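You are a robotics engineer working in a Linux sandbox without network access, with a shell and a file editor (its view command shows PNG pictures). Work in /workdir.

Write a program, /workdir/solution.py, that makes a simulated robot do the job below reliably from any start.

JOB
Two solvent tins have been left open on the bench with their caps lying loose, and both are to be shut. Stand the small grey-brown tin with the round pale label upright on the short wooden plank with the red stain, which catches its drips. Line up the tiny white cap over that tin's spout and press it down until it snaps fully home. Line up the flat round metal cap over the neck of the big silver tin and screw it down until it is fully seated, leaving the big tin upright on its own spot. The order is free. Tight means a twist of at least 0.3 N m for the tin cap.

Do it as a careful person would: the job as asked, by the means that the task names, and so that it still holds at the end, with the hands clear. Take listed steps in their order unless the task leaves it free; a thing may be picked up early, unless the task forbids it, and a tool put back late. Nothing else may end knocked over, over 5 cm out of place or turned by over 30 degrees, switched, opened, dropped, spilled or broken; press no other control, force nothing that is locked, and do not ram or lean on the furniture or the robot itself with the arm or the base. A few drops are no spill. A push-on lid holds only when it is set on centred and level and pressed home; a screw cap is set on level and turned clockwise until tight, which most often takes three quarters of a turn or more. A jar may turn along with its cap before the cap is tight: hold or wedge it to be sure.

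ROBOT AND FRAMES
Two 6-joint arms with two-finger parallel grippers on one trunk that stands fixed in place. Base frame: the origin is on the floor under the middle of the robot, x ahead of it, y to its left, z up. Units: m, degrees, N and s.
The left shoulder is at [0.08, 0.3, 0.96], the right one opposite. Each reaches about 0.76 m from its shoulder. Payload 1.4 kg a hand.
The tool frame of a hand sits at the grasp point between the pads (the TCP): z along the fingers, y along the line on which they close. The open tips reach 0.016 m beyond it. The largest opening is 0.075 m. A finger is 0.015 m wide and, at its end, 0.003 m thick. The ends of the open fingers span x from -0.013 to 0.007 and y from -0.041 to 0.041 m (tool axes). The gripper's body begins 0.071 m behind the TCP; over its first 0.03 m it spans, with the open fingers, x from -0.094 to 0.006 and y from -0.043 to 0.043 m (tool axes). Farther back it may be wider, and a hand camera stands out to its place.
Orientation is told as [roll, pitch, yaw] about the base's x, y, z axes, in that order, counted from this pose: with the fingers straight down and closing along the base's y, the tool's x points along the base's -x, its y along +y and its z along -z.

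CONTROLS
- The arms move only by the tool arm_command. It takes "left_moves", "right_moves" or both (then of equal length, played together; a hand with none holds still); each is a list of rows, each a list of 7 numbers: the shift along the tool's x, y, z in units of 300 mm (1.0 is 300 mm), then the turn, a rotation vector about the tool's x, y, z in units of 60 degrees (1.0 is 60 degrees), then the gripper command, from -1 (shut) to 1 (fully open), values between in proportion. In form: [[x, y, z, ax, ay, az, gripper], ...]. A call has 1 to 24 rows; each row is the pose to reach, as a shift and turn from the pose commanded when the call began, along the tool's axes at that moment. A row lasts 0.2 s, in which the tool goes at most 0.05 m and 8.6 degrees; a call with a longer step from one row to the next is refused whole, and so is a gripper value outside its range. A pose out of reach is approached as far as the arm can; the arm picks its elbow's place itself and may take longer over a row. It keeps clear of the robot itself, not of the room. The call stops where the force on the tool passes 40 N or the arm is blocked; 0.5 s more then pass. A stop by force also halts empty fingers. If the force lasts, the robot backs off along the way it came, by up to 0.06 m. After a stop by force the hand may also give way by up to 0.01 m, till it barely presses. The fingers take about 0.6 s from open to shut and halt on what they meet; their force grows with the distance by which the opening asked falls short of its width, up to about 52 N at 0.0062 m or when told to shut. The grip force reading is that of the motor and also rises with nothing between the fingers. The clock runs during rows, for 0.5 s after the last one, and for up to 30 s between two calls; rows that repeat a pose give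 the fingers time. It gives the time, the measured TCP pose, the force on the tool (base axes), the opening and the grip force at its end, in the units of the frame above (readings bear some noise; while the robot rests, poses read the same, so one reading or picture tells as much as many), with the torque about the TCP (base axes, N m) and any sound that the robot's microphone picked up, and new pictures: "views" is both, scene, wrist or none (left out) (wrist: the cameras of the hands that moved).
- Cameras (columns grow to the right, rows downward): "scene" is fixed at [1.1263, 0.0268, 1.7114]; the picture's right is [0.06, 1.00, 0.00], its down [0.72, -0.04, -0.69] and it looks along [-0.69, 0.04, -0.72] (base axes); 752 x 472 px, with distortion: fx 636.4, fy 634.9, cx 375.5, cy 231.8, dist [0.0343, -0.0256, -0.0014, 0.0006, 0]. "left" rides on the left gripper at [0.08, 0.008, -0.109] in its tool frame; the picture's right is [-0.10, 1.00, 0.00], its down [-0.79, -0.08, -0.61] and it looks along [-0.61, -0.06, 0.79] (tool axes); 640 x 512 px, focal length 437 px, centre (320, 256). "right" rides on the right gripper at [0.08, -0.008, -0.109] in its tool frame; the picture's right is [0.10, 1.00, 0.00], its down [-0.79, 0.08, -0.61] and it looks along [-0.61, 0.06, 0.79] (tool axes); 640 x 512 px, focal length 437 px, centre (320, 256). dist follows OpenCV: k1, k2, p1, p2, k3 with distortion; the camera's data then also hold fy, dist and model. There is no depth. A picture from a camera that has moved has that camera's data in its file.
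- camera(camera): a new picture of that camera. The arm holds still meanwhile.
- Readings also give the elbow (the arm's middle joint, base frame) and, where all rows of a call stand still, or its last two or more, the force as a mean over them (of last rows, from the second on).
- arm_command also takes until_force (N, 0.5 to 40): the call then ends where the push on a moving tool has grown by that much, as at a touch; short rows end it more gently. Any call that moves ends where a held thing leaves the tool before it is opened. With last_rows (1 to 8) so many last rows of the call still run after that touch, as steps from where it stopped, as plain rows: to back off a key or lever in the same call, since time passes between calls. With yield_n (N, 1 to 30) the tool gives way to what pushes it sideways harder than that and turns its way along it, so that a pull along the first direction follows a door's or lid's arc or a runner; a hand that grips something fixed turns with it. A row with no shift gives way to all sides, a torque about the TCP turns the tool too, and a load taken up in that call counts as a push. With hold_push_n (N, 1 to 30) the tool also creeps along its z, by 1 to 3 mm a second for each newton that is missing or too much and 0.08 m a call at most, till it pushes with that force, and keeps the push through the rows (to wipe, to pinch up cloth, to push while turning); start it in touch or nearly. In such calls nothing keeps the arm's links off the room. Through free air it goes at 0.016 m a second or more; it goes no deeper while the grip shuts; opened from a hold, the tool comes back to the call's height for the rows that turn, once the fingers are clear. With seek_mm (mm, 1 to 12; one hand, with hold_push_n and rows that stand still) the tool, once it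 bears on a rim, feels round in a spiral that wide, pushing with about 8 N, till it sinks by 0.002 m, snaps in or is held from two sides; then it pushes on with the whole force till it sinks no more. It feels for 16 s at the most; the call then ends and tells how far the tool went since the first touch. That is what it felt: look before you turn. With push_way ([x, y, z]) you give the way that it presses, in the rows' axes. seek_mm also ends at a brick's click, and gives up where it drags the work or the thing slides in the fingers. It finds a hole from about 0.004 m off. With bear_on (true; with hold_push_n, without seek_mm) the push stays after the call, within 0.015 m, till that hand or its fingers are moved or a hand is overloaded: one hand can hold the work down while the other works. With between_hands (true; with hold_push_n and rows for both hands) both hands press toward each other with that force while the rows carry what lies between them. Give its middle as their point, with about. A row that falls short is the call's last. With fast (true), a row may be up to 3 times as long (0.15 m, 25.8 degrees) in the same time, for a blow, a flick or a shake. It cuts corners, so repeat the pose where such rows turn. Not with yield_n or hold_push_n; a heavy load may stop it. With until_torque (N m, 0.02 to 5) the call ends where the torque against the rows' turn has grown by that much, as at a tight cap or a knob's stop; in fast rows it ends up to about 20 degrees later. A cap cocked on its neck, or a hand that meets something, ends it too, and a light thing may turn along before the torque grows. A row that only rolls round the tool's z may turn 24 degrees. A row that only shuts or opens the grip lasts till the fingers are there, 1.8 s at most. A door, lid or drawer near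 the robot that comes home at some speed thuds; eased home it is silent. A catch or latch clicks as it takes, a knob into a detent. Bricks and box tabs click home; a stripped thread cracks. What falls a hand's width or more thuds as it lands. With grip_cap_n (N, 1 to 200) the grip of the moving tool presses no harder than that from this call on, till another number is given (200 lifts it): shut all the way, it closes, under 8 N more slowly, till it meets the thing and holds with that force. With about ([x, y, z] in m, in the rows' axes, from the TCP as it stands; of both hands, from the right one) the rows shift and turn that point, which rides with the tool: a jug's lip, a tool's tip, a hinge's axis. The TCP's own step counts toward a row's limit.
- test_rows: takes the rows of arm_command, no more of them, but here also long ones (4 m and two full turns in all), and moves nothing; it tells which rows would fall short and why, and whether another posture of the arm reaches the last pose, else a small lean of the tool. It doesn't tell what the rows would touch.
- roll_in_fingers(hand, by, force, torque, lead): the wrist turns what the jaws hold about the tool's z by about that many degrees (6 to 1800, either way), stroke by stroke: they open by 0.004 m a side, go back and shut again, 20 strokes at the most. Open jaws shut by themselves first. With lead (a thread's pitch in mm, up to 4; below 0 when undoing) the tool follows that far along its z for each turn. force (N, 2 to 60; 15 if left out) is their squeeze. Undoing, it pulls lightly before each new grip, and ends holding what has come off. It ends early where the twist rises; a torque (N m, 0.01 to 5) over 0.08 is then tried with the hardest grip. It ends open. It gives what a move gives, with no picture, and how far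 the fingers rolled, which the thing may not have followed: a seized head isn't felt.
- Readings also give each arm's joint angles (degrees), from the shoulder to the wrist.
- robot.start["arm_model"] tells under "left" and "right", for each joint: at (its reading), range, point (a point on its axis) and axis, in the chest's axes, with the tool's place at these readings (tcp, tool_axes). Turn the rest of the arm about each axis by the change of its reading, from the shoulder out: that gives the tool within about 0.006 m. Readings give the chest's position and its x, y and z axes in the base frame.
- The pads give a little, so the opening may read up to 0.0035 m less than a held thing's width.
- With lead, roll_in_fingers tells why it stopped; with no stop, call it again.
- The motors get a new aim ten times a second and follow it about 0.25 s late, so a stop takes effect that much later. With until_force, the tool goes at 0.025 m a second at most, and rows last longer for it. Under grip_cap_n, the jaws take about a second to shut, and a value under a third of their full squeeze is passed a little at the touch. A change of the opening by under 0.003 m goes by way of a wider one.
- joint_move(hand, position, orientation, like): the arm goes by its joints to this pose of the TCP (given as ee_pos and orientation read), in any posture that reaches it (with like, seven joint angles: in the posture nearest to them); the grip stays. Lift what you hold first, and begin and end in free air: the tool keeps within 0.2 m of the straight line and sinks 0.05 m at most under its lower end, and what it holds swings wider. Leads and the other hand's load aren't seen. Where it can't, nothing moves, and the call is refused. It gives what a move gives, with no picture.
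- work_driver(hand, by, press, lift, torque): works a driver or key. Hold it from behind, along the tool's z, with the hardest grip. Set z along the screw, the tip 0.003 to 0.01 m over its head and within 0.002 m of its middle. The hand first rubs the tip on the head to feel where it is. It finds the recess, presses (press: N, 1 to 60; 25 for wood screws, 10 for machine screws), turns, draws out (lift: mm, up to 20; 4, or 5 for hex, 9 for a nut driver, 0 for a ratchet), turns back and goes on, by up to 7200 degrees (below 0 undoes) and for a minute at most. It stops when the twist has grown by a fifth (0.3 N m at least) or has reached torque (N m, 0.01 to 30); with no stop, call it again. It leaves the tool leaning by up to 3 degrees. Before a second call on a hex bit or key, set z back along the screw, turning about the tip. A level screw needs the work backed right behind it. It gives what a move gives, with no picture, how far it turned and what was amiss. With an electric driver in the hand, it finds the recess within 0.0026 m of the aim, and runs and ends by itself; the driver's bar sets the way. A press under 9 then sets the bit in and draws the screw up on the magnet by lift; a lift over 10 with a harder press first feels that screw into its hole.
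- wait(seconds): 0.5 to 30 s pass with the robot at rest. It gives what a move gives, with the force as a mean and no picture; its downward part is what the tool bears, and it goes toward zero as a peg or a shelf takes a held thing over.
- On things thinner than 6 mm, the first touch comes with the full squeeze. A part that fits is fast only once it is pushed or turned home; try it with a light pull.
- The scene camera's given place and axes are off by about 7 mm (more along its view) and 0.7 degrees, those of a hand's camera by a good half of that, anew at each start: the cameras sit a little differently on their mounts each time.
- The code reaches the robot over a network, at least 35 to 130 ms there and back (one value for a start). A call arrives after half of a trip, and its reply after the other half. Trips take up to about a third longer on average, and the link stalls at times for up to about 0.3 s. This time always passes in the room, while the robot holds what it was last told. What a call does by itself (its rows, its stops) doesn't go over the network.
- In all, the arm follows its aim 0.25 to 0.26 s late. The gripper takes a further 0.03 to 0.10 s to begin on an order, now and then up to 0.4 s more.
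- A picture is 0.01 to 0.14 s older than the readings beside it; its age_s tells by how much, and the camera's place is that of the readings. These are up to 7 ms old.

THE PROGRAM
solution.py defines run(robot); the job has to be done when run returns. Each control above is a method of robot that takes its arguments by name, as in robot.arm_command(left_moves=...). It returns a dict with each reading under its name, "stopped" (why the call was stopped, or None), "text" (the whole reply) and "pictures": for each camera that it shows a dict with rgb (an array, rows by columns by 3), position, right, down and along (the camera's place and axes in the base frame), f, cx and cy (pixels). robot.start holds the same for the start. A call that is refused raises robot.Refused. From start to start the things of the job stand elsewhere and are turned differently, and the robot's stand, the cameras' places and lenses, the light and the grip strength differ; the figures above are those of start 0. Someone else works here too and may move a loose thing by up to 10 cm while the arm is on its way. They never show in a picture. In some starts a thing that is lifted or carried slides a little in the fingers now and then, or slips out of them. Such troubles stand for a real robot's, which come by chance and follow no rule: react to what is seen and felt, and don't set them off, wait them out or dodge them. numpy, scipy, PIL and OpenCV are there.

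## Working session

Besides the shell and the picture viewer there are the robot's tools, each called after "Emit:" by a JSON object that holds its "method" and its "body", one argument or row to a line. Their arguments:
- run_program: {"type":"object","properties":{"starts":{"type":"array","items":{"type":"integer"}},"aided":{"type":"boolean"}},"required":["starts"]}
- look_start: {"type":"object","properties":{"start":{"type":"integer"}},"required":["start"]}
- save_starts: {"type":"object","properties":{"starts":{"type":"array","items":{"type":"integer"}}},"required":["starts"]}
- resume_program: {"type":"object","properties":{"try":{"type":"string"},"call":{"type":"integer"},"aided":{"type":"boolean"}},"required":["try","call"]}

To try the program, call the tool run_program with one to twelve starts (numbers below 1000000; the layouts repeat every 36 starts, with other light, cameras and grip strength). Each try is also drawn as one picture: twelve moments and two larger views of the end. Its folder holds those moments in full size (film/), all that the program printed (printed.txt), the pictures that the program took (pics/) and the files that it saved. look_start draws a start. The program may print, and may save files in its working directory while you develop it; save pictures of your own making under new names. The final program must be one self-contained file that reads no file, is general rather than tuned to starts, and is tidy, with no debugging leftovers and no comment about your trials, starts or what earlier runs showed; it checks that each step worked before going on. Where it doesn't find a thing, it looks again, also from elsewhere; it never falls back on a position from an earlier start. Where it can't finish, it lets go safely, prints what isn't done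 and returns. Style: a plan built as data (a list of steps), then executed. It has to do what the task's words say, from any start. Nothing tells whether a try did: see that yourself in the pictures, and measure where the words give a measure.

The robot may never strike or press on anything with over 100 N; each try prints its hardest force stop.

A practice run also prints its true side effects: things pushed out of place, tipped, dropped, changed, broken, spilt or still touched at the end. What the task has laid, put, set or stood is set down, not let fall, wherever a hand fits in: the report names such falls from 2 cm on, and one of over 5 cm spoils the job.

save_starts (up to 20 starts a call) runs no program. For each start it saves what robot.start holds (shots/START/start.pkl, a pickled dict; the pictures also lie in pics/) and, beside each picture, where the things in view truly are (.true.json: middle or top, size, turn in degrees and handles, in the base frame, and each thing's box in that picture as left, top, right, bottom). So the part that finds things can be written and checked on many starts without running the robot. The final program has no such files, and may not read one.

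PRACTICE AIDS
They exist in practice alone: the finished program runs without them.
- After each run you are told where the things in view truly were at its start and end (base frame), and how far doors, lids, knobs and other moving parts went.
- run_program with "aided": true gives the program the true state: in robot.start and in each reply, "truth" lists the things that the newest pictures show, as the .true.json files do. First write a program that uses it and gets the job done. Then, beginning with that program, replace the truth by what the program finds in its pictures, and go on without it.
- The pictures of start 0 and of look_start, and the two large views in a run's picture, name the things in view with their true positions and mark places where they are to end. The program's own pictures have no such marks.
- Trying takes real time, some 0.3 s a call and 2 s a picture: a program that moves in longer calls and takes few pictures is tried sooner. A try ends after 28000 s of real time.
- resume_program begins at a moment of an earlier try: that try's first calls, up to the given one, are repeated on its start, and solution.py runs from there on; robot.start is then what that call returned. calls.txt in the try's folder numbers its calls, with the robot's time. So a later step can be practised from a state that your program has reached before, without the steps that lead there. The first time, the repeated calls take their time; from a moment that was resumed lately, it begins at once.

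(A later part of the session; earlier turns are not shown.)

```bash
cd /workdir && cat src/a_geom.py src/b_calib.py src/c_view.py
```

```text
import copy
from collections import Counter, namedtuple
from contextlib import suppress
from functools import partial
from itertools import product

import cv2
import numpy as np
from scipy.linalg import block_diag
from scipy.sparse import coo_matrix
from scipy.sparse.csgraph import connected_components
from scipy.spatial.transform import Rotation

# ---------------------------------------------------------------- geometry

UP = np.array([0.0, 0.0, 1.0])
FINGERS_DOWN = np.diag([-1.0, 1.0, -1.0])


def turn(vector):
    """Rotation matrix of a rotation vector in radians."""
    return cv2.Rodrigues(np.asarray(vector, float))[0]


def turn_of(rotation):
    """Rotation vector, in degrees, of a rotation matrix."""
    return Rotation.from_matrix(rotation).as_rotvec(degrees=True)


def rx(degrees):
    return turn([np.radians(degrees), 0, 0])


def ry(degrees):
    return turn([0, np.radians(degrees), 0])


def rz(degrees):
    return turn([0, 0, np.radians(degrees)])


def aim(yaw, pitch, roll=0.0):
    """Tool axes with the fingers raised by `pitch` from straight down, toward the bearing `yaw`."""
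    return rz(yaw) @ ry(-pitch) @ FINGERS_DOWN @ rz(roll)


def heading(yaw):
    return rz(yaw)[:, 0]


def bearing(vector):
    return float(np.degrees(np.arctan2(vector[1], vector[0])))


def wrap(angle, period=360.0):
    return (angle + period / 2) % period - period / 2


def unit(vectors):
    return vectors / np.maximum(np.linalg.norm(vectors, axis=-1, keepdims=True), 1e-12)


def skew(v):
    return np.cross(np.eye(3), v[..., None, :])


# ---------------------------------------------------------------- arm kinematics

SIDE = {"left": 1, "right": -1}
UPPER_ARM, FOREARM, FOREARM_BEND, WRIST = 0.264, 0.2522, 13.76, 0.0743
TCP_FROM_WRIST = np.array([0.044, 0.0, 0.166])
JOINT_LOW = np.array([-120, -85, 27, -85, -84, -114])
JOINT_HIGH = np.array([120, 112, 172, 86, 84, 114])


def arm_root(hand):
    return np.array([0.06, 0.3 * SIDE[hand], 0.96])


def forward(hand, q):
    """TCP place, tool axes, joint points and joint axes for six joint angles in degrees."""
    swing, pitch = rz(q[0]), q[1] + q[2] + q[3]
    links = [[0, 0, 0], [0.02, 0, 0], UPPER_ARM * ry(q[1])[:, 2],
             FOREARM * ry(q[1] + q[2] - FOREARM_BEND)[:, 2], WRIST * ry(pitch)[:, 2], [0, 0, 0]]
    points = arm_root(hand) + np.cumsum(links, axis=0) @ swing.T
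    wrist = swing @ ry(pitch - 180)
    axes = wrist @ rx(q[4]) @ FINGERS_DOWN @ rz(q[5])
    joint_axes = np.array([UP, swing[:, 1], swing[:, 1], swing[:, 1], wrist[:, 0], axes[:, 2]])
    return points[5] + axes @ TCP_FROM_WRIST, axes, points, joint_axes


def inverse(hand, place, axes):
    """The elbow-up joint angles for a tool pose; out of reach they lie beyond the joints' ranges."""
    wrist = np.asarray(place) - axes @ TCP_FROM_WRIST - arm_root(hand)
    swing = bearing(wrist)
    local = rz(-swing) @ axes
    side = np.degrees(np.arcsin(np.clip(local[1, 2], -1, 1)))
    pitch = wrap(np.degrees(np.arctan2(local[0, 2], local[2, 2])) - 120) + 120
    out = np.hypot(wrist[0], wrist[1]) - 0.02 - WRIST * np.sin(np.radians(pitch))
    up = wrist[2] - WRIST * np.cos(np.radians(pitch))
    cosine = (out ** 2 + up ** 2 - UPPER_ARM ** 2 - FOREARM ** 2) / (2 * UPPER_ARM * FOREARM)
    bend = np.arccos(np.clip(cosine, -1, 1))
    shoulder = np.degrees(np.arctan2(out, up) - np.arctan2(FOREARM * np.sin(bend), UPPER_ARM + FOREARM * cosine))
    elbow = np.degrees(bend) + FOREARM_BEND
    roll = bearing(((ry(pitch - 180) @ rx(side) @ FINGERS_DOWN).T @ local)[:, 0])
    return np.array([swing, shoulder, elbow, pitch - shoulder - elbow, side, roll])


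def margin(q):
    """Degrees left to the nearest end of a joint's range."""
    return float(min((q - JOINT_LOW).min(), (JOINT_HIGH - q).min()))


def jacobian(hand, q, point):
    """Shift of a point on the hand and turn of the hand for a radian at each joint (6 x 6)."""
    _, _, points, axes = forward(hand, q)
    return np.vstack([np.cross(axes, point - points).T, axes.T])


def gravity_torques(hand, q):
    _, tool, points, axes = forward(hand, q)
    masses = [(1, 1.5, (points[1] + points[2]) / 2), (2, 1.0, (points[2] + points[3]) / 2),
              (3, 0.8, points[4]), (5, 0.7, points[4] + 0.06 * tool[:, 2])]
    return np.array([sum(axes[j] @ np.cross(at - points[j], -9.8 * mass * UP)
                         for link, mass, at in masses if link >= j) for j in range(6)])


# ---------------------------------------------------------------- self-calibration

CAMERA_PLACE = {"left": np.array([0.080, 0.0076, -0.109]), "right": np.array([0.0805, -0.008, -0.109])}
CAMERA_AXES = {hand: Rotation.from_matrix(np.array([[-0.10 * s, 1.0, 0.0], [-0.787, -0.079 * s, -0.612],
                                                    [-0.609, -0.061 * s, 0.790]]).T).as_matrix()
               for hand, s in SIDE.items()}
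FLEX = np.array([0.0, 0.043, 0.04, 0.25, 0.85, 0.0])  # degrees per N m of the arm's own weight
BACKLASH = np.array([0.14, 0.02, 0.01, 0.01, 0.07, 0.04])
# Expected size of each unknown of an arm: joint offsets (degrees), the camera's shift (mm) and turn (degrees),
# the root's shift (mm) and lean (degrees).
ERROR_SPREAD = np.r_[1.0, 0.5, 0.6, 2.5, 2.0, 2.5, [3.0] * 3, [0.3] * 3, 8.0, 8.0, 4.0, 0.5, 0.5]
JITTER = np.array([0.0003] * 3 + [0.0008] * 3)  # what is left over in a single picture (m, radians)
BENCH_REGION = ((0.35, 0.85), (-0.55, 0.55))


class Calibration:
    """Errors of the joint readings and camera mounts, found from how the room shifts between pictures."""

    def __init__(self):
        self.errors = {hand: np.zeros(len(ERROR_SPREAD)) for hand in SIDE}
        self.bench = None
        self.landmarks = np.zeros((0, 3))
        self.descriptors = np.zeros((0, 128), np.float32)

    def joint_error(self, hand, q, slack):
        return self.errors[hand][:6] + FLEX * gravity_torques(hand, q) - BACKLASH * slack

    def mount(self, hand):
        errors = self.errors[hand]
        return CAMERA_PLACE[hand] + errors[6:9] / 1000, turn(np.radians(errors[9:12])) @ CAMERA_AXES[hand]

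    def root(self, hand):
        errors = self.errors[hand]
        return arm_root(hand) + errors[12:15] / 1000, turn(np.radians([*errors[15:], 0]))

    def true_pose(self, hand, q, slack):
        place, axes = forward(hand, q + self.joint_error(hand, q, slack))[:2]
        root, lean = self.root(hand)
        return root + lean @ (place - arm_root(hand)), lean @ axes

    def joints_for(self, hand, pose, slack=0.0):
        """What the joints read when the tool truly has this pose."""
        root, lean = self.root(hand)
        q = inverse(hand, arm_root(hand) + (pose[0] - root) @ lean, lean.T @ pose[1])
        return q - self.joint_error(hand, q, slack)

    def place_view(self, view, nudge=np.zeros(6)):
        """Set the camera and tool poses of a picture; returns how they change with the arm's unknowns."""
        place, axes = self.true_pose(view.hand, view.q, view.slack)
        offset, mount_axes = self.mount(view.hand)
        view.eye = place + axes @ offset + nudge[:3]
        view.tool_axes = turn(nudge[3:]) @ axes
        view.axes = view.tool_axes @ mount_axes
        view.tcp = view.eye - view.tool_axes @ offset
        by_lean = np.vstack([-skew(view.eye - arm_root(view.hand)), np.eye(3)])[:, :2]
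        return np.hstack([np.radians(jacobian(view.hand, view.q + self.errors[view.hand][:6], view.eye)),
                          block_diag(axes / 1000, np.radians(axes)), np.eye(6, 3) / 1000, np.radians(by_lean)])

    def fit(self, views):
        """Bundle adjustment over all the pictures, with the bench top held level."""
        seen_in, track, rays, descriptors = match_views(views)
        count, each = len(views), len(ERROR_SPREAD)
        if len(track) < 30 * count:
            return False
        spread = np.r_[ERROR_SPREAD, ERROR_SPREAD, np.tile(JITTER, count), 0.02]
        unknowns = np.zeros(len(spread))
        points, level = None, None
        for step in range(16):
            self.errors = {"left": unknowns[:each], "right": unknowns[each:2 * each]}
            chain = np.hstack([np.zeros((6 * count, 2 * each)), np.eye(6 * count), np.zeros((6 * count, 1))])
            for i, view in enumerate(views):
                first = 0 if view.hand == "left" else each
                chain[6 * i:6 * i + 6, first:first + each] = self.place_view(view, unknowns[2 * each + 6 * i:][:6])
            eyes = np.array([view.eye for view in views])[seen_in]
            axes = np.array([view.axes for view in views])[seen_in]
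            if step in (0, 3, 6):
                points = triangulate(eyes, np.einsum("nij,nj->ni", axes, np.c_[rays, np.ones(len(rays))]), track)
            miss, by_point, by_camera = reproject(points[track], eyes, axes, rays)
            weight = 4 / (1 + (miss ** 2).sum(1) / max(0.7, 30 * 0.5 ** step) ** 2)
            by_unknown = by_camera @ chain.reshape(count, 6, -1)[seen_in]
            gather = coo_matrix((weight, (track, np.arange(len(track))))).tocsr()
            turned = by_point.transpose(0, 2, 1)
            own = (gather @ (turned @ by_point).reshape(-1, 9)).reshape(-1, 3, 3) + 10 * np.eye(3)
            pull = gather @ np.einsum("nij,nj->ni", turned, miss)
            cross = (gather @ (turned @ by_unknown).reshape(len(track), -1)).reshape(len(points), 3, -1)
            flat = (by_unknown * np.sqrt(weight)[:, None, None]).reshape(-1, len(spread))
            normal = flat.T @ flat + np.diag(spread ** -2)
            slope = flat.T @ (miss * np.sqrt(weight)[:, None]).ravel() + unknowns / spread ** 2
            if step >= 9:
                near = in_region(points, BENCH_REGION)
                level = densest(points[near, 2]) if level is None else level
                height = points[:, 2] - level - unknowns[-1]
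                hold = near / 0.002 ** 2 / (1 + (height / 0.0015) ** 2) ** 2
                own[:, 2, 2] += hold
                pull[:, 2] += hold * height
                cross[:, 2, -1] -= hold
                normal[-1, -1] += hold.sum()
                slope[-1] -= hold @ height
            own = np.linalg.inv(own)
            reduced = (own @ cross).reshape(-1, len(spread))
            change = -np.linalg.solve(normal - cross.reshape(-1, len(spread)).T @ reduced,
                                      slope - reduced.T @ pull.ravel())
            unknowns = unknowns + change
            points = points - np.einsum("nij,nj->ni", own, pull + cross @ change)
        good = np.linalg.norm(miss, axis=1) < 1.0
        good &= (np.bincount(track, good)[track] >= 3) & (np.trace(own, axis1=1, axis2=2)[track] < 0.01 ** 2)
        for view in views:
            view.mask_fingers(self.mount(view.hand))
        self.bench = level + unknowns[-1]
        self.landmarks, self.descriptors = points[track[good]], descriptors[good]
        return good.sum() > 20 * count

    def register(self, view):
        """Place a new picture by the joint readings, then trim its pose to the landmarks that it shows."""
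        self.place_view(view)
        view.mask_fingers(self.mount(view.hand))
        if not len(self.landmarks):
            return
        rays, descriptors = view.features()
        pixels, depth = view.project(self.landmarks)
        visible = np.where((depth > 0.08) & view.shows(pixels))[0]
        if len(visible) < 20 or len(rays) < 20:
            return
        likeness = descriptors @ self.descriptors[visible].T
        best = visible[likeness.argmax(1)]
        sure = (likeness.max(1) > 0.9) & (np.linalg.norm(pixels[best] - view.centre - rays * view.f, axis=1) < 12)
        points, rays, nudge = self.landmarks[best[sure]], rays[sure], np.zeros(6)
        spread = JITTER * [2, 2, 2, 3, 3, 3]
        for scale in (6, 3, 1.5, 1, 1) if len(points) >= 12 else ():
            miss, _, by_camera = reproject(points, view.eye[None], view.axes[None], rays)
            weight = 1 / (1 + (miss ** 2).sum(1) / scale ** 2) ** 2
            normal = np.einsum("n,nij,nik->jk", weight, by_camera, by_camera) + np.diag(spread ** -2)
            nudge -= np.linalg.solve(normal, np.einsum("n,nij,ni->j", weight, by_camera, miss) + nudge / spread ** 2)
            self.place_view(view, nudge)


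def in_region(points, region):
    (x0, x1), (y0, y1) = region
    return (points[:, 0] > x0) & (points[:, 0] < x1) & (points[:, 1] > y0) & (points[:, 1] < y1)


def densest(values, width=0.004):
    values = np.sort(values)
    start = np.argmax(np.searchsorted(values, values + width) - np.arange(len(values)))
    return values[start] + width / 2


def triangulate(eyes, directions, track):
    directions = unit(directions)
    across = np.eye(3) - directions[:, :, None] * directions[:, None, :]
    normal, right = np.zeros((track.max() + 1, 3, 3)), np.zeros((track.max() + 1, 3, 1))
    np.add.at(normal, track, across)
    np.add.at(right, track, across @ eyes[:, :, None])
    return np.linalg.solve(normal + 1e-9 * np.eye(3), right)[:, :, 0]


def reproject(points, eyes, axes, rays, focal=437.0):
    """Pixel error of each sighting, and its change with the point and with the camera's shift and turn."""
    sight = points - eyes
    local = (sight[:, None, :] @ axes)[:, 0]
    depth = np.maximum(local[:, 2:], 0.05)
    lens = np.concatenate([np.tile(np.eye(2), (len(local), 1, 1)), -(local[:, :2] / depth)[:, :, None]], axis=2)
    by_point = (focal / depth)[:, :, None] * lens @ axes.transpose(0, 2, 1)
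    return (local[:, :2] / depth - rays) * focal, by_point, np.concatenate([-by_point, by_point @ skew(sight)], axis=2)


def match_views(views):
    """Features seen in three or more pictures: picture number, track number, ray and descriptor of each sighting."""
    features = [view.features() for view in views]
    first = np.cumsum([0] + [len(rays) for rays, _ in features])
    links = [np.zeros((0, 2), int)]
    for i, (rays, descriptors) in enumerate(features):
        for j, (other_rays, other_descriptors) in enumerate(features[:i]):
            if views[i].axes[:, 2] @ views[j].axes[:, 2] < 0.45 or min(len(rays), len(other_rays)) < 20:
                continue
            likeness = descriptors @ other_descriptors.T
            rows, best = np.arange(len(rays)), likeness.argmax(1)
            top = likeness[rows, best]
            mutual = likeness.max(0)[best] <= top
            likeness[rows, best] = 0
            sure = np.where(mutual & (1 - top < 0.64 * (1 - likeness.max(1))))[0]
            if len(sure) < 15:
                continue
            agree = cv2.findEssentialMat(rays[sure], other_rays[best[sure]], np.eye(3),
                                         cv2.USAC_FAST, 0.999, 1 / views[i].f)[1]
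            if agree is not None and np.count_nonzero(agree) >= 15:
                sure = sure[agree.ravel() > 0]
                links.append(np.c_[first[i] + sure, first[j] + best[sure]])
    links = np.vstack(links)
    label = connected_components(coo_matrix((np.ones(len(links)), links.T), (first[-1],) * 2), False)[1]
    seen_in = np.repeat(np.arange(len(views)), np.diff(first))
    sightings = np.bincount(label)
    pictures = np.bincount(np.unique(np.c_[label, seen_in], axis=0)[:, 0])
    keep = ((sightings >= 3) & (sightings == pictures))[label]
    return (seen_in[keep], np.unique(label[keep], return_inverse=True)[1],
            np.vstack([rays for rays, _ in features])[keep], np.vstack([d for _, d in features])[keep])


# ---------------------------------------------------------------- pictures

# Cross-sections of a finger in the tool frame: z, the span in x, the thickness.
FINGER_SECTIONS = [(0.0165, -0.012, 0.005, 0.003), (-0.015, -0.036, 0.007, 0.009), (-0.065, -0.09, 0.007, 0.03)]
FINGER = [np.array([[x, y, z] for z, back, front, thick in FINGER_SECTIONS[k:k + 2]
                    for x in (back, front) for y in (-0.0003, thick)]) for k in (0, 1)]
GRIPPER_BODY = np.array([[x, y, z] for x in (-0.095, 0.007) for y in (-0.06, 0.06) for z in (-0.064, -0.08)])
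TIP = np.array([0.0065, 0.0, 0.0145])  # the corner of the fingertips that is lowest when they are pitched
PAD = np.array([0.002, 0.0, 0.010])  # a point well inside the pads, next to that corner


def finger_parts(opening, side):
    return [(part + [0, opening / 2, 0]) * [1, side, 1] for part in FINGER]


class View:
    """A picture of a hand's camera with the readings that place it."""

    def __init__(self, hand, picture, q, slack, opening):
        self.hand, self.q, self.slack, self.opening = hand, q, slack, opening
        self.rgb = np.ascontiguousarray(picture["rgb"], np.uint8)
        self.f = picture["f"]
        self.centre = np.array([picture["cx"], picture["cy"]]) - 0.5
        self.eye = self.axes = self.tcp = self.tool_axes = self.free = None
        self._features = self._slopes = None

    def mask_fingers(self, mount):
        """Mark the pixels that the own gripper leaves free."""
        self.free = np.ones(self.rgb.shape[:2], np.uint8)
        for part in finger_parts(self.opening, 1) + finger_parts(self.opening, -1) + [GRIPPER_BODY]:
            local = (part - mount[0]) @ mount[1]
            self.cover(local[:, :2] / local[:, 2:] * self.f + self.centre)

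    def cover(self, pixels):
        cv2.fillConvexPoly(self.free, cv2.convexHull(np.int32(np.round(np.clip(pixels, -9999, 9999)))), 0)

    def behind(self, solids):
        """The same picture without the parts that some solids, each given by its corners, hide."""
        self.slopes()
        view = copy.copy(self)
        view.free = self.free.copy()
        for corners in solids:
            view.cover(self.project(corners)[0])
        return view

    def whole(self):
        """The same picture with the own fingers left in."""
        view = self.behind([])
        view.free[:] = 1
        return view

    def project(self, points):
        local = (points - self.eye) @ self.axes
        return local[..., :2] / np.maximum(local[..., 2:], 1e-3) * self.f + self.centre, local[..., 2]

    def shows(self, pixels):
        height, width = self.free.shape
        return (pixels[..., 0] > 2) & (pixels[..., 0] < width - 3) & (pixels[..., 1] > 2) & (pixels[..., 1] < height - 3)

    def features(self):
        if self._features is None:
            grey = cv2.cvtColor(self.rgb, cv2.COLOR_RGB2GRAY)
            clear = cv2.erode(self.free, np.ones((25, 25), np.uint8))
            spots, descriptors = cv2.SIFT_create(1400, contrastThreshold=0.02).detectAndCompute(grey, clear)
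            if descriptors is None:
                descriptors = np.zeros((0, 128), np.float32)
            rays = (np.array([spot.pt for spot in spots]).reshape(-1, 2) - 0.25 - self.centre) / self.f
            self._features = rays, np.sqrt(descriptors / np.maximum(descriptors.sum(1, keepdims=True), 1))
        return self._features

    def clear(self, pixels):
        """Whether pixels lie in the picture and beside the own fingers."""
        inside = self.shows(pixels)
        columns, rows = np.int32(pixels * inside[..., None]).T
        return inside & (self.free[rows, columns].T > 0)

    def slopes(self):
        """Change of each colour per pixel, to the right and downward."""
        if self._slopes is None:
            smooth = cv2.GaussianBlur(np.float32(self.rgb), (0, 0), 0.6)
            self._slopes = np.dstack([cv2.Scharr(smooth, -1, dx, 1 - dx) / 32 for dx in (1, 0)])
        return self._slopes
```

```bash
cd /workdir && cat src/d_shapes.py src/d_things.py
```

```text
# ---------------------------------------------------------------- shapes

class Box:
    def __init__(self, length, width, bottom, top):
        self.top, self.middle = top, np.array([0, 0, (bottom + top) / 2])
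        self.half = np.array([length, width, top - bottom]) / 2
        samples = [(np.roll([run, a, b], axis), np.eye(3)[axis]) for axis in range(3) for a in (-1, 1) for b in (-1, 1)
                   for run in np.linspace(-0.85, 0.85, min(int(self.half[axis] / 0.004), 12))]
        self.points = self.middle + self.half * np.array([point for point, _ in samples])
        self.tangents = np.array([tangent for _, tangent in samples])

    def depth(self, points):
        """How far points lie inside."""
        return (self.half - np.abs(points - self.middle)).min(-1)

    def edges(self, eye):
        return self.points, self.tangents


class Round:
    def __init__(self, diameter, bottom, top, offset=0.0):
        self.top, self.middle = top, np.array([offset, 0, (bottom + top) / 2])
        self.radius, self.half_height = diameter / 2, (top - bottom) / 2

    def depth(self, points):
        local = points - self.middle
        return np.minimum(self.radius - np.hypot(local[..., 0], local[..., 1]), self.half_height - np.abs(local[..., 2]))

    def edges(self, eye):
        to_eye = eye - self.middle
        graze = np.arccos(self.radius / max(np.hypot(*to_eye[:2]), self.radius))
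        angles = np.radians(bearing(to_eye)) + np.r_[np.tile(np.arange(0.5, 20) * np.pi / 10, 2), np.repeat([-graze, graze], 6)]
        heights = np.r_[np.repeat([-1, 1], 20), np.tile(np.linspace(-0.7, 0.7, 6), 2)]
        points = np.c_[self.radius * np.cos(angles), self.radius * np.sin(angles), self.half_height * heights]
        tangents = np.c_[-np.sin(angles), np.cos(angles), 0 * angles]
        tangents[40:] = UP
        return self.middle + points, tangents


class Thing:
    """Solid parts, placed by the middle of their foot and three axes."""

    def __init__(self, name, parts, place=np.zeros(3), axes=np.eye(3)):
        self.name, self.parts, self.place, self.axes = name, parts, np.array(place, float), axes
        self.support = 0.0  # the share of its outline that the pictures bear out

    def at(self, place, axes=None):
        return Thing(self.name, self.parts, place, self.axes if axes is None else axes)

    def point(self, local):
        return self.place + np.asarray(local) @ self.axes.T

    def depth(self, points):
        local = (points - self.place) @ self.axes
        return np.max([part.depth(local) for part in self.parts], axis=0)

    def hides(self, points, eye, steps=0.0007 * 2.0 ** np.arange(8)):
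        return (self.depth(points[:, None] + unit(eye - points)[:, None] * steps[:, None]) > 0.0001).any(1)

    def outline(self, eye):
        """Points and directions of the edges that can be seen from a place."""
        edges = [part.edges((eye - self.place) @ self.axes) for part in self.parts]
        points = self.point(np.vstack([points for points, _ in edges]))
        seen = ~self.hides(points, eye)
        return points[seen], np.vstack([tangents for _, tangents in edges])[seen] @ self.axes.T


def edge_table(view, points, tangents, reach):
    """For edge points in clear view: the points, their shift in pixels for a metre of movement,
    and how much the picture looks like an edge at each pixel across them."""
    pixels, depth = view.project(points)
    clear = view.clear(pixels) & (depth > 0.05)
    points, pixels, depth = points[clear], pixels[clear], depth[clear]
    if not len(points):
        return points, points, np.zeros((0, 2 * reach + 1))
    along = unit(view.project(points + 0.001 * tangents[clear])[0] - pixels)
    across = along[:, ::-1] * [1, -1]
    grid = np.float32(pixels[:, None] + across[:, None] * np.arange(-reach, reach + 1)[:, None])
    slope = cv2.remap(view.slopes(), grid, None, cv2.INTER_LINEAR).reshape(len(points), -1, 2, 3)
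    square = [(np.einsum("nk,nmkc->nmc", way, slope) ** 2).sum(-1) for way in (across, along)]
    rate = np.c_[across * view.f, -((pixels - view.centre) * across).sum(1)] / depth[:, None] @ view.axes.T
    return points, rate, np.sqrt(np.maximum(square[0] - 2 * square[1], 0))


def fit_pose(thing, views, freedom, reaches=(6, 4, 2, 2), spread=None):
    """Move a thing so that its outline lies on the edges in the pictures.
    `freedom` has a row for each way it may move: a shift, then a turn about its foot."""
    freedom = np.asarray(freedom, float)
    gone = np.zeros(len(freedom))
    prior = np.diag(np.broadcast_to(0.02 if spread is None else spread, len(freedom)) ** -2.0)
    for reach in reaches:
        rates, tables = [], []
        for view in views:
            points, rate, table = edge_table(view, *thing.outline(view.eye), reach + 1)
            rates.append(np.c_[rate, np.cross(points - thing.place, rate)] @ freedom.T)
            tables.append(table)
        rate, table = np.vstack(rates), np.vstack(tables)
        before, middle, after = table[:, :-2], table[:, 1:-1], table[:, 2:]
        offsets = np.arange(-reach, reach + 1) + np.clip((after - before) / (2 * (2 * middle - before - after) + 1e-6), -1, 1)
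        strength = (middle >= before) * (middle > after) * middle ** 2 / (middle ** 2 + 12 ** 2)
        change = np.zeros(len(freedom))
        for width in np.geomspace(reach, reach / 2.5, 6):
            miss = offsets - (rate @ change)[:, None]
            weight = strength * np.exp(-0.5 * (miss / width) ** 2)
            weight /= weight.sum(1, keepdims=True) + 0.3
            normal = (rate * weight.sum(1)[:, None]).T @ rate + prior
            change = np.linalg.solve(normal, rate.T @ (weight * offsets).sum(1) - prior @ gone)
        gone += change
        move = change @ freedom
        thing = thing.at(thing.place + move[:3], turn(move[3:]) @ thing.axes)
    thing.support = float(weight.sum() / max(len(weight), 20))
    return thing


def across_sight(view, point):
    """The level and the upright direction across the line of sight to a point."""
    sight = unit(point - view.eye)
    level = unit(np.cross(UP, sight))
    return np.array([level, np.cross(sight, level)])


def match(thing, view, reach):
    """Shift a thing across the line of sight, sideways and up or down by up to the two lengths in `reach`,
    to where its outline suits a picture best."""
    points, tangents = thing.outline(view.eye)
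    pixels, depths = view.project(points)
    shown = view.shows(pixels) & (depths > 0.05)
    if shown.sum() < 10:
        return thing.at(thing.place)
    points, tangents, pixels = points[shown], tangents[shown], pixels[shown]
    along = unit(view.project(points + 0.001 * tangents)[0] - pixels)
    centre, ways = points.mean(0), across_sight(view, points.mean(0))
    middle, depth = view.project(centre)
    steps = [np.linspace(-far, far, 2 * int(far * view.f / depth + 1) + 1) for far in reach]
    shifts = np.stack(np.meshgrid(*steps), -1).reshape(-1, 2) @ ways
    grid = np.float32(pixels[:, None] + view.project(centre + shifts)[0] - middle)
    slope = cv2.remap(view.slopes(), grid, None, cv2.INTER_LINEAR).reshape(len(points), -1, 2, 3)
    square = [(np.einsum("nk,nmkc->nmc", way, slope) ** 2).sum(-1) for way in (along[:, ::-1] * [1, -1], along)]
    strength, clear = np.maximum(square[0] - 2 * square[1], 0), view.clear(grid)
    score = (clear * strength / (strength + square[1] + 8 ** 2)).sum(0) / np.maximum(clear.sum(0), 16)
    best = np.argmax(score * (1 - 0.15 * ((shifts @ ways.T / reach) ** 2).sum(1)))
    found = fit_pose(thing.at(thing.place + shifts[best]), [view], np.c_[ways, np.zeros((2, 3))], (2, 2), 0.001)
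    found.support = float(score[best])
    return found


# ---------------------------------------------------------------- the things of the job

# Each tin's own x runs along its broad side; the big tin's neck lies toward +x.
BIG_TOP, NECK_TOP, NECK_OFFSET, NECK_WIDTH = 0.1755, 0.186, 0.025, 0.0255
SMALL_TOP, SPOUT_TOP, SPOUT_WIDTH = 0.1115, 0.1245, 0.008
PLANK_TOP = 0.02
THINGS = {thing.name: thing for thing in [
    Thing("big tin", [Box(0.095, 0.053, BIG_TOP - 0.003, BIG_TOP), Box(0.089, 0.047, 0.003, BIG_TOP - 0.002),
                      Box(0.095, 0.053, 0, 0.003), Round(NECK_WIDTH, BIG_TOP, NECK_TOP, NECK_OFFSET)]),
    Thing("small tin", [Box(0.046, 0.0295, SMALL_TOP - 0.003, SMALL_TOP), Box(0.042, 0.0255, 0, SMALL_TOP - 0.003),
                        Round(SPOUT_WIDTH, SMALL_TOP, SPOUT_TOP)]),
    Thing("plank", [Box(0.16, 0.07, 0, PLANK_TOP)]),
    Thing("metal cap", [Round(0.031, 0.0005, 0.0113)]),
    Thing("white cap", [Round(0.013, 0.0004, 0.0158)])]}
WEIGHT = {"small tin": 1.4, "white cap": 0.0, "metal cap": 0.0}  # N, as far as the arm gives way under it
TIN_OF = {"white cap": "small tin", "metal cap": "big tin"}
SEAT_HEIGHT = {"white cap": 0.0005, "metal cap": 0.003}  # of a cap's foot over its tin's top
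SLIDE = np.eye(6)[[0, 1, 2]]
SLIDE_AND_SPIN = np.vstack([SLIDE, [0, 0, 0, 0, 0, 10]])
CELL = 0.0015
WORK_REGION = ((0.34, 0.88), (-0.5, 0.58))


def from_above(view, height, region):
    """A picture redrawn on a level plane, with x along its rows, and the cells that it covers."""
    (x0, x1), (y0, y1) = region
    size = int((x1 - x0) / CELL), int((y1 - y0) / CELL)
    lens = np.array([[view.f, 0, view.centre[0]], [0, view.f, view.centre[1]], [0, 0, 1]])
    warp = lens @ view.axes.T @ np.c_[[CELL, 0, 0], [0, CELL, 0], [x0, y0, height] - view.eye]
    plan = cv2.warpPerspective(cv2.GaussianBlur(view.rgb, (0, 0), 0.7), warp, size,
                               flags=cv2.WARP_INVERSE_MAP | cv2.INTER_LINEAR)
    seen = cv2.erode(cv2.warpPerspective(view.free, warp, size, flags=cv2.WARP_INVERSE_MAP), np.ones((5, 5)))
    ahead = np.add.outer(warp[2, 1] * np.arange(size[1]), warp[2, 0] * np.arange(size[0])) + warp[2, 2] > 0.05
    return plan, seen * (ahead & (view.eye[2] > height + 0.04))


def edge_plan(views, height, region):
    """Seen from above, the directions of the edges that all pictures agree on at one height."""
    total, count = np.float32(0), np.float32(1)
    for view in views:
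        plan, seen = from_above(view, height, region)
        dx, dy = (cv2.Scharr(plan, cv2.CV_32F, k, 1 - k, scale=1 / 32) for k in (1, 0))
        xx, yy, xy = (cv2.transform(square, np.ones((1, 3))) for square in (dx * dx, dy * dy, dx * dy))
        total = total + cv2.merge([xx - yy, 2 * xy]) * (seen / (xx + yy + 8 ** 2))[..., None]
        count = count + seen
    return total / count[..., None]


def bench_edge(views, height):
    """The x of the bench's front edge: where the dark floor ends in the pictures taken farthest out."""
    region, steps, count = ((0.25, 0.70), (-0.5, 0.5)), 0, 40
    for view in sorted(views, key=lambda view: -view.eye[0])[:len(views) // 3]:
        plan, seen = from_above(view, height, region)
        light, seen = np.log(plan[..., 0] + 20.0), seen[:, 8:] * seen[:, :-8]
        steps = steps + (np.clip(light[:, 8:] - light[:, :-8], -0.5, 0.5) * seen).sum(0)
        count = count + seen.sum(0)
    first = np.argmax(steps / count)
    line = edge_plan(views, height, region)[..., 0].mean(0)
    return region[0][0] + CELL * (first + np.argmax(line[first:first + 18]))


def top_outline(part, yaw):
    """The rim of a part's top face as pairs of an edge direction and the points that have it."""
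    if isinstance(part, Round):
        return [(angle, part.radius * np.array([heading(angle), -heading(angle)])) for angle in range(0, 180, 15)]
    ends = np.array([[side, run, 0] for side in (-1, 1) for run in np.linspace(-0.9, 0.9, 10)])
    return [(yaw, ends * part.half @ rz(yaw).T), (yaw + 90, ends[:, [1, 0, 2]] * part.half @ rz(yaw).T)]


def candidates(thing, views, foot, region, count):
    """The places where the top face of a thing standing at the height `foot` matches best."""
    part, pad = thing.parts[0], 64
    plan = cv2.GaussianBlur(edge_plan(views, foot + part.top, region), (0, 0), 0.7)
    rows, columns = plan.shape[:2]
    plan = cv2.copyMakeBorder(plan, pad, pad, pad, pad, cv2.BORDER_CONSTANT)
    best, best_yaw = np.full((rows, columns), -1, np.float32), np.zeros((rows, columns))
    for yaw in [0] if isinstance(part, Round) else np.arange(0, 180, 180 / int(part.half[0] / 0.002 + 10)):
        outline, score = top_outline(part, yaw), np.zeros((rows, columns), np.float32)
        for angle, points in outline:
            layer = cv2.transform(plan, heading(2 * angle)[None, :2] / len(outline) / len(points))
            for column, row in np.int32(np.round(points[:, :2] / CELL)) + pad:
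                score += layer[row:row + rows, column:column + columns]
        best_yaw[score > best] = yaw
        best = np.maximum(best, score)
    found = []
    for _ in range(count):
        _, score, _, (column, row) = cv2.minMaxLoc(best)
        found.append(thing.at([region[0][0] + column * CELL, region[1][0] + row * CELL, foot], rz(best_yaw[row, column])))
        found[-1].score = score
        cv2.circle(best, (column, row), 8, -1, -1)
    return found


def best_of(fits):
    return max(fits, key=lambda fit: fit.support)


def refit(thing, views):
    return fit_pose(thing, views, SLIDE if isinstance(thing.parts[0], Round) else SLIDE_AND_SPIN, spread=0.005)


def locate(name, views, foot, region):
    """The best fit of a thing standing at the height `foot` within a region."""
    return best_of(refit(guess, views) for guess in candidates(THINGS[name], views, foot, region, 4))


def around(thing, reach):
    return [(middle - reach, middle + reach) for middle in thing.place[:2]]


def mouth_of(tin):
    """A tin's neck or spout as a thing of its own, placed by the middle of its top."""
    part = tin.parts[-1]
    return Thing("mouth", [Round(2 * part.radius, -2 * part.half_height, 0)],
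                 tin.point([part.middle[0], 0, part.top]), tin.axes)


def seated(name, tin):
    """A cap where it sits on its tin."""
    return THINGS[name].at(tin.point([tin.parts[-1].middle[0], 0, tin.parts[0].top + SEAT_HEIGHT[name]]))


def find_things(views, bench, expected):
    """Each thing that the pictures show, by its name. It is looked for everywhere, and closely where it is expected."""
    found = {name: locate(name, views, bench, WORK_REGION) for name in THINGS}
    for name, thing in expected.items():
        found[name] = best_of([found[name], refit(thing, views)])
    plank, tin = found["plank"], found["big tin"]

    def neck_support(tin):
        return max(fit_pose(part, views, SLIDE, (4, 2), 0.002).support for part in (mouth_of(tin), seated("metal cap", tin)))

    found["big tin"] = fit_pose(max(tin, tin.at(tin.place, rz(180) @ tin.axes), key=neck_support), views, SLIDE_AND_SPIN, (3, 2))
    found["small tin"] = best_of([found["small tin"], locate("small tin", views, bench + PLANK_TOP, around(plank, 0.09))])
    for name, tin_name in TIN_OF.items():
        found[name] = best_of([found[name], locate(name, views, bench + PLANK_TOP, around(plank, 0.09)),
                               fit_pose(seated(name, found[tin_name]), views, SLIDE, (4, 2, 2), 0.003)])
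    return {name: thing for name, thing in found.items() if thing.support > (0.42 if name in TIN_OF else 0.3)}
```

```bash
cd /workdir && cat src/e_arm.py src/f_survey.py
```

```text
# ---------------------------------------------------------------- moving the arms

STIFFNESS = np.array([80.0, 80.0, 80.0, 10.0, 10.0, 10.0])  # N m per radian of lag at each joint
FRICTION_LAG = np.array([0.2, 0.6, 0.35, 0.42, 0.3, 0.3])  # degrees that a moving joint trails its command
STILL = np.array([0.04, 0.05, 0.05, 0.08, 0.1, 0.1])  # changes of a joint too small to ask for
STEADY_LAG, BRIEF_LAG = 8.0, 21.0  # degrees of lag that a joint bears for long, and for a moment
NO_JOINTS = np.zeros(6, bool)
WIDEST = 0.075


class Trouble(Exception):
    """A step did not go as planned."""


def between(start, end, share):
    """The pose at a share of the straight way between two poses."""
    return (start[0] + share * (end[0] - start[0]),
            turn(share * np.radians(turn_of(end[1] @ start[1].T))) @ start[1])


def row_count(start, end):
    """How many rows the way between two poses takes at nearly the highest speed."""
    return max(np.linalg.norm(end[0] - start[0]) / 0.033, np.linalg.norm(turn_of(end[1] @ start[1].T)) / 6.5)


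def straight(start, end, speed):
    count = int(row_count(start, end) / speed) + 1
    return [between(start, end, (k + 1) / count) for k in range(count)]


def told_camera(picture):
    axes = np.array([picture["right"], picture["down"], picture["along"]]).T
    return np.array(picture["position"]), Rotation.from_matrix(axes).as_matrix()


class Arm:
    """One arm, told where to go in true poses. Its commands lead the joints by the lag learnt for each direction."""

    def __init__(self, rig, hand):
        self.rig, self.hand = rig, hand
        self.q, self.slack = np.zeros(6), np.zeros(6)
        self.read(rig.robot.start)
        self.command, self.grip, self.held = self.q, 1.0, None
        self.way = np.ones(6, int)
        self.lag = np.array([-FRICTION_LAG, FRICTION_LAG])
        self.goal = self.pose()
        place, axes = forward(hand, self.q)[:2]
        eye, eye_axes = told_camera(rig.robot.start["pictures"][hand])
        self.told_mount = (place - eye) @ eye_axes, eye_axes.T @ axes

    def read(self, reply):
        roll, pitch, yaw = reply[self.hand + "_orientation"]
        self.set_joints(reply[self.hand + "_ee_pos"], rz(yaw) @ ry(pitch) @ rx(roll) @ FINGERS_DOWN)
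        self.opening = reply[self.hand + "_grip_width"]
        self.twist = reply[self.hand + "_wrist_torque"][2]
        self.posture = reply[self.hand + "_joint angles"]

    def set_joints(self, place, axes):
        q = inverse(self.hand, place, axes)
        self.q, self.slack = q, np.clip(self.slack + (q - self.q) / np.maximum(BACKLASH, 0.07), -1, 1)

    def pose(self):
        return self.rig.calibration.true_pose(self.hand, self.q, self.slack)

    def joints_for(self, pose):
        return self.rig.calibration.joints_for(self.hand, pose)

    def pressing(self, q, force, most=STEADY_LAG):
        """The lag at each joint with which the fingertips press down with a force, as far as the wrist bears it."""
        place, axes = forward(self.hand, q)[:2]
        lag = -np.degrees(force * jacobian(self.hand, q, place + axes @ PAD)[2] / STIFFNESS)
        return lag / max(1.0, np.abs(lag).max() / most)

    def load(self):
        return 0.0 if self.held is None else WEIGHT[self.held.name]

    def commands(self, path, speed, force=0.0):
        """A command for each row along a list of true poses."""
        wanted = [self.joints_for(pose) for pose in path]
        if min(margin(q) for q in wanted) < -3:
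            raise Trouble(f"the {self.hand} arm does not reach there")
        here = self.q - BACKLASH * self.slack
        last_moved, commands = here, []
        for start, end in zip([here] + wanted, wanted):
            length = max(row_count(forward(self.hand, start), forward(self.hand, end)), np.abs(end - start).max() / 6)
            for q in np.linspace(start, end, int(length / speed) + 2)[1:]:
                moving = np.abs(q - last_moved) > STILL
                self.way, last_moved = np.where(moving, q > last_moved, self.way), np.where(moving, q, last_moved)
                lead = BACKLASH * (2 * self.way - 1) + self.lag[self.way, range(6)]
                commands.append(q + lead + self.pressing(q, force - self.load()))
        self.goal = path[-1]
        return commands

    def rows(self, commands):
        place, axes = forward(self.hand, self.command)[:2]
        poses = [forward(self.hand, q)[:2] for q in commands]
        return [np.r_[(to - place) @ axes / 0.3, turn_of(axes.T @ to_axes) / 60, self.grip].tolist()
                for to, to_axes in poses]

    def follow(self, path, speed=0.5, free=True, force=0.0, keep=NO_JOINTS):
        """Go through true poses, pressing down with `force` and leaving the joints in `keep` as they are.
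        After a move that meets nothing, the lag of the joints is learnt."""
        before = self.joints_for(self.pose())
        self.rig.play({self: [np.where(keep, self.command, q) for q in self.commands(path, speed, force)]})
        if free and not force:
            moved = (np.abs(self.joints_for(self.goal) - before) > STILL) & ~keep
            lag = np.clip(self.command - self.q + self.pressing(self.q, self.load()), -2.5 * FRICTION_LAG, 2.5 * FRICTION_LAG)
            self.lag[self.way, range(6)] += 0.3 * moved * (lag - self.lag[self.way, range(6)])

    def line(self, place, axes=None, speed=0.5, **how):
        end = np.asarray(place, float), self.goal[1] if axes is None else axes
        self.follow(straight(self.goal, end, speed), 2 * speed, **how)

    def shift(self, by, speed=0.5, **how):
        self.line(self.goal[0] + by, speed=speed, **how)

    def settle(self, across=0.0015, height=0.0015):
        for _ in range(3):
            miss = self.pose()[0] - self.goal[0]
            if np.hypot(*miss[:2]) < across and abs(miss[2]) < height:
                break
            self.follow([self.goal])

    def press(self, force):
        """Press down for a moment."""
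        lag = self.pressing(self.q, force, BRIEF_LAG)
        self.rig.play({self: [self.command + share * lag for share in (0.25, 0.5, 1, 1, 0.5, 0)]})

    def open_to(self, width):
        self.grip = 2 * min(width, WIDEST) / WIDEST - 1
        self.rig.play({self: [self.command]})

    def shut(self, force):
        self.grip = -1.0
        self.rig.play({self: [self.command] * 4}, grip_cap_n=force)

    def carried(self, pose=None):
        """The thing in the hand, where it is now or with the hand in some other pose."""
        place, axes = pose or self.pose()
        return self.held.at(place + axes @ self.held.place, axes @ self.held.axes)

    def hold(self, thing):
        place, axes = self.pose()
        self.held = thing.at((thing.place - place) @ axes, axes.T @ thing.axes)

    def look(self):
        picture = self.rig.robot.camera(camera=self.hand)["pictures"][self.hand]
        eye, eye_axes = told_camera(picture)
        self.set_joints(eye + eye_axes @ self.told_mount[0], eye_axes @ self.told_mount[1])
        view = View(self.hand, picture, self.q, self.slack, self.opening)
        self.rig.calibration.register(view)
        return view

    def anchor(self, q):
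        """Go to joint angles by a call that names the pose outright, so that the command is known again."""
        place, axes = forward(self.hand, q)[:2]
        self.command = q
        self.rig.call(self.rig.robot.joint_move, hand=self.hand, position=place.tolist(), like=self.posture,
                      orientation=Rotation.from_matrix(axes @ FINGERS_DOWN).as_euler("xyz", degrees=True).tolist())
        self.goal = self.pose()


class Rig:
    """The robot with its two arms."""

    def __init__(self, robot):
        self.robot = robot
        self.calibration = Calibration()
        self.sounds = []
        self.arms = {hand: Arm(self, hand) for hand in SIDE}

    def call(self, control, **arguments):
        try:
            reply = control(**arguments)
        except self.robot.Refused as refusal:
            raise Trouble(f"a move was refused: {refusal}") from refusal
        for arm in self.arms.values():
            arm.read(reply)
        self.sounds += [line for line in reply["text"].splitlines() if line.startswith("heard")]
        return reply

    def play(self, commands, **options):
        """Run commands on one arm or on both at once, with rows put in where a step would be too long."""
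        paths = {}
        for arm, path in commands.items():
            paths[arm] = [q for start, end in zip([arm.command] + path, path) for q in np.linspace(
                start, end, int(0.8 * row_count(forward(arm.hand, start), forward(arm.hand, end))) + 2)[1:]]
        length = max(len(path) for path in paths.values())
        for first in range(0, length, 24):
            parts = {arm: (path + path[-1:] * length)[first:min(first + 24, length)] for arm, path in paths.items()}
            moves = {arm.hand + "_moves": arm.rows(part) for arm, part in parts.items()}
            for arm, part in parts.items():
                arm.command = part[-1]
            stopped = self.call(self.robot.arm_command, views="none", **moves, **options)["stopped"]
            if stopped:
                for arm in paths:
                    arm.anchor(arm.q)
                raise Trouble(f"a move was stopped: {stopped}")


# ---------------------------------------------------------------- the room

# Poses of the left hand (x, y, z, yaw, pitch, roll); the right hand mirrors them.
REST = (0.30, 0.32, 1.10, 0, 30, 0)
SURVEY = np.array([(0.36, 0.33, 1.07, -40, 50, -30), (0.37, 0.31, 1.07, -35, 35, -80), (0.38, 0.13, 1.15, -65, 40, -80),
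                   (0.46, 0.21, 1.14, 0, 35, -60), (0.29, 0.15, 1.14, 5, 40, 0), (0.43, 0.22, 1.14, 25, 50, 80),
                   (0.54, 0.13, 1.19, -30, 50, 80), (0.49, 0.20, 1.20, -20, 40, 80), (0.46, 0.40, 1.16, -20, 50, 80)])
ELSEWHERE = np.array([0, 0.05, 0, 10, 0, 0])
LEAST_SUPPORT = {"white cap": 0.5, "metal cap": 0.45, "plank": 0.5, "big tin": 0.38, "small tin": 0.33}  # in one picture

# The hand as balls in the tool frame (x, y, z, radius); a finger's y counts from its pad.
FINGER_BALLS = np.array([[x, y, z, radius] for xs, y, z, radius in [
    ((0.002, -0.01), 0.0015, 0.012, 0.004), ((0.001, -0.019), 0.003, 0.0, 0.006),
    ((0.0, -0.016, -0.032), 0.004, -0.017, 0.008), ((-0.003, -0.026, -0.05), 0.008, -0.037, 0.011),
    ((-0.004, -0.032, -0.06, -0.088), 0.016, -0.063, 0.016)] for x in xs])
BODY_BALLS = np.array([[x, y, -0.085, 0.028] for x in (-0.02, -0.07) for y in (-0.022, 0.022)] + [
    [-0.044, 0, -0.125, 0.047], [-0.044, 0, -0.17, 0.045], [0.04, 0, -0.115, 0.022], [0.085, 0, -0.116, 0.027]])
DETOURS = [None, (0.0, 0.05), (0.06, 0.0), (0.05, 0.08), (0.03, 0.2), (0.14, 0.12), (0.1, 0.25)]  # back, up


def mirrored(hand, x, y, z, yaw, pitch, roll):
    side = SIDE[hand]
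    return np.array([x, side * y, z]), aim(side * yaw, pitch, side * roll)


def outward(arm, point):
    """The bearing of a point from an arm's root."""
    return bearing(point - arm_root(arm.hand))


def balls_of(arm, pose, opening):
    """Centres and radii of the balls that stand for an arm, and which of them are fingers or load."""
    tips = [(FINGER_BALLS + [0, opening / 2, 0, 0]) * [1, side, 1, 1] for side in (-1, 1)]
    if arm.held is not None:
        tips += [np.r_[arm.held.point([0, 0, height]), 0.027] for height in np.arange(0.017, arm.held.parts[0].top, 0.03)]
    balls = np.vstack(tips + [BODY_BALLS])
    joints = forward(arm.hand, inverse(arm.hand, *pose))[2]
    links = np.vstack([np.linspace(joints[2], joints[3], 6), (joints[3] + joints[4]) / 2])
    centres = np.vstack([pose[0] + balls[:, :3] @ pose[1].T, links])
    return centres, np.r_[balls[:, 3], [0.042] * len(links)], np.arange(len(centres)) < len(balls) - len(BODY_BALLS)


class Room:
    """What is known of the bench and the things on it, and how the arms get about among them."""

    def __init__(self, robot):
        self.rig = Rig(robot)
        self.arms = list(self.rig.arms.values())
        self.things, self.doubted = {}, []
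        self.bench = self.edge = None

    def other(self, arm):
        return self.arms[arm.hand == self.arms[0].hand]

    def supposing(self, *things):
        """The same room with some things elsewhere."""
        room = copy.copy(self)
        room.things = {**self.things, **{thing.name: thing for thing in things}}
        room.arms = [copy.copy(arm) for arm in self.arms]
        return room

    def gap(self, arm, pose, opening=None, near=()):
        """The least clearance of an arm in a pose. Its fingers may touch what `near` names."""
        centres, radii, fingers = balls_of(arm, pose, arm.opening if opening is None else opening)
        gaps = {name: -thing.depth(centres) for name, thing in self.things.items()}
        gaps["bench"] = np.maximum(self.edge - centres[:, 0], centres[:, 2] - self.bench)
        other = self.other(arm)
        other_centres, other_radii, _ = balls_of(other, other.goal, other.opening)
        gaps["arm"] = (np.linalg.norm(centres[:, None] - other_centres, axis=2) - other_radii).min(1) - 0.01
        return min((gap - radii)[~fingers if name in near else slice(None)].min() for name, gap in gaps.items())

    def allows(self, arm, pose, opening=None, near=(), gap=0.006, spare=4):
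        """Whether an arm reaches a pose with degrees to spare at each joint, and clear of the room."""
        return margin(arm.joints_for(pose)) > spare and self.gap(arm, pose, opening, near) > gap

    def route(self, arm, goal, berth=0.025):
        """The shortest path to a pose, out of a few, that gives the room a berth, or None.
        A load is carried in straight lines."""
        start = arm.goal

        def detour(pose, step):
            if step is None:
                return []
            place = pose[0] - step[0] * heading(outward(arm, pose[0])) + step[1] * UP
            return [(np.minimum(place, [1, 1, self.bench + 0.27]), pose[1])]

        def leg(first, last):
            if arm.held is not None:
                return straight(first, last, 0.6)
            count = len(straight(first, last, 0.6))
            return [self.rig.calibration.true_pose(arm.hand, q, 0.0)
                    for q in np.linspace(arm.joints_for(first), arm.joints_for(last), count + 1)[1:]]

        ends = [(pose[0], self.gap(arm, pose)) for pose in (start, goal)]

        def clear(pose):
            needed = min([berth] + [min(gap, 0.5 * gap) + 0.15 * np.linalg.norm(pose[0] - place) for place, gap in ends])
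            return self.allows(arm, pose, gap=needed - 0.001, spare=-2)

        ways = [[start] + detour(start, leave) + detour(goal, arrive) + [goal] for leave, arrive in product(DETOURS, repeat=2)]
        for way in sorted(ways, key=lambda way: np.linalg.norm(np.diff([place for place, _ in way], axis=0), axis=1).sum()):
            if all(clear(pose) for pose in way[1:-1]):
                path = [pose for first, last in zip(way, way[1:]) for pose in leg(first, last)]
                if all(clear(pose) for pose in path):
                    return path
        return None

    def travel(self, arm, goals):
        """Go to the first of some poses to which there is a clear way."""
        path = next(filter(None, (self.route(arm, goal, berth) for goal in goals for berth in (0.025, 0.011))), None)
        if path is None:
            raise Trouble(f"the {arm.hand} arm has no clear way")
        arm.follow(path, 0.8 if arm.held is None else 0.5)

    def rest(self):
        """Bring both arms back to their resting poses, the one with a clear way first."""
        away = [arm for arm in self.arms if np.linalg.norm(arm.pose()[0] - mirrored(arm.hand, *REST)[0]) > 0.03]
        if len(away) == 2 and self.route(away[0], mirrored(away[0].hand, *REST)) is None:
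            away.reverse()
        for arm in away:
            self.travel(arm, [mirrored(arm.hand, *REST)])
            arm.anchor(arm.command)
            arm.open_to(WIDEST)

    def raise_arms(self):
        for arm in self.arms:
            arm.shift([-0.02, 0, 0.12], 0.7, free=False)
            arm.anchor(inverse(arm.hand, *mirrored(arm.hand, *REST)))

    def survey(self, tour):
        """Pictures from both hands along a tour of poses above the bench."""
        views = []
        for stop in list(tour) + [REST]:
            poses = {arm: mirrored(arm.hand, *stop) for arm in self.arms}
            if all(margin(arm.joints_for(pose)) > -2 for arm, pose in poses.items()):
                self.rig.play({arm: arm.commands([pose] * 2, 1.0) for arm, pose in poses.items()})
                views += [arm.look() for arm in self.arms if stop is not REST]
        return views

    def look_round(self):
        """Find all the things; where one is missing, look again from elsewhere."""
        views, expected = [], self.things
        tours = [SURVEY] if self.bench is None else [SURVEY[::2], SURVEY[1::2]]
        self.rest()
        for tour in tours + [SURVEY + ELSEWHERE]:
            views += self.survey(tour)
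            if self.bench is None and self.rig.calibration.fit(views):
                self.bench = self.rig.calibration.bench
                self.edge = bench_edge(views, self.bench)
                for arm in self.arms:
                    arm.goal = arm.pose()
            if self.bench is not None:
                self.things = find_things(views, self.bench, expected)
            if len(self.things) == len(THINGS):
                break

    def confirm(self, arm, name, strict=True):
        """Look whether a thing is still in its place, and take over its sideways shift.
        A doubt about a place is raised once: if the thing is then found there again, it is there."""
        view, thing = self.unhidden(arm.look()), self.things[name]
        seen = match(thing, view, (0.004, 0.0025))
        if seen.support < (LEAST_SUPPORT[name] if strict else 0.2):
            if all(np.linalg.norm(thing.place - place) > 0.005 for place in self.doubted):
                self.doubted.append(thing.place)
                raise Trouble(f"the {name} is not where it was seen")
        level = across_sight(view, thing.place)[0]
        shift = level * (level @ (seen.place - thing.place))
        self.things[name] = thing.at(thing.place + shift)
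        return shift

    def unhidden(self, view, loads=True):
        """A picture without what the other hand's nearer finger, or a thing in a hand, hides."""
        solids = []
        for arm in self.arms:
            place, axes = arm.pose()
            if arm.hand != view.hand:
                side = np.sign((view.eye - place) @ axes[:, 1])
                solids += [place + part @ axes.T for part in finger_parts(arm.opening, side)]
            if loads and arm.held is not None:
                solids.append(arm.carried().outline(view.eye)[0])
        return view.behind([corners for corners in solids if view.project(corners)[1].min() > 0.02])

    def viewpoints(self, arm, point, sideways):
        """Poses that bring a hand's camera close to a point, to see it as nearly along `sideways` as it can."""
        offset, mount = self.rig.calibration.mount(arm.hand)
        side = SIDE[arm.hand]
        level = bearing(-sideways * np.sign(sideways[1]) * side)
        places = product((0, 12, 24, 36, 48, 60), (0.21, 0.24, 0.27, 0.3, 0.34, 0.38, 0.43, 0.5), (14, 24))
        for askew, distance, dip in sorted(places, key=lambda p: p[1] / np.cos(np.radians(p[0])) + 0.002 * p[2]):
            axes = rz(level + side * askew) @ ry(dip)
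            eye, upside_down = point - distance * axes[:, 0], axes[:, [1, 2, 0]]
            sight = np.linspace(eye, point - 0.08 * axes[:, 0], 20)
            if any(thing.depth(sight).max() > -0.015 for thing in self.things.values()):
                continue
            for roll, (pan, tilt) in product((0, -45, 45, -80, 80), ((0, 15), (16, 15), (-16, 15), (0, 3))):
                tool = upside_down @ rz(side * roll) @ ry(pan) @ rx(-tilt) @ mount.T
                if self.allows(arm, (eye - tool @ offset, tool), gap=0.02):
                    yield eye - tool @ offset, tool
                    break

    def watch(self, arm, point, sideways):
        self.travel(arm, self.viewpoints(arm, point, sideways))
```

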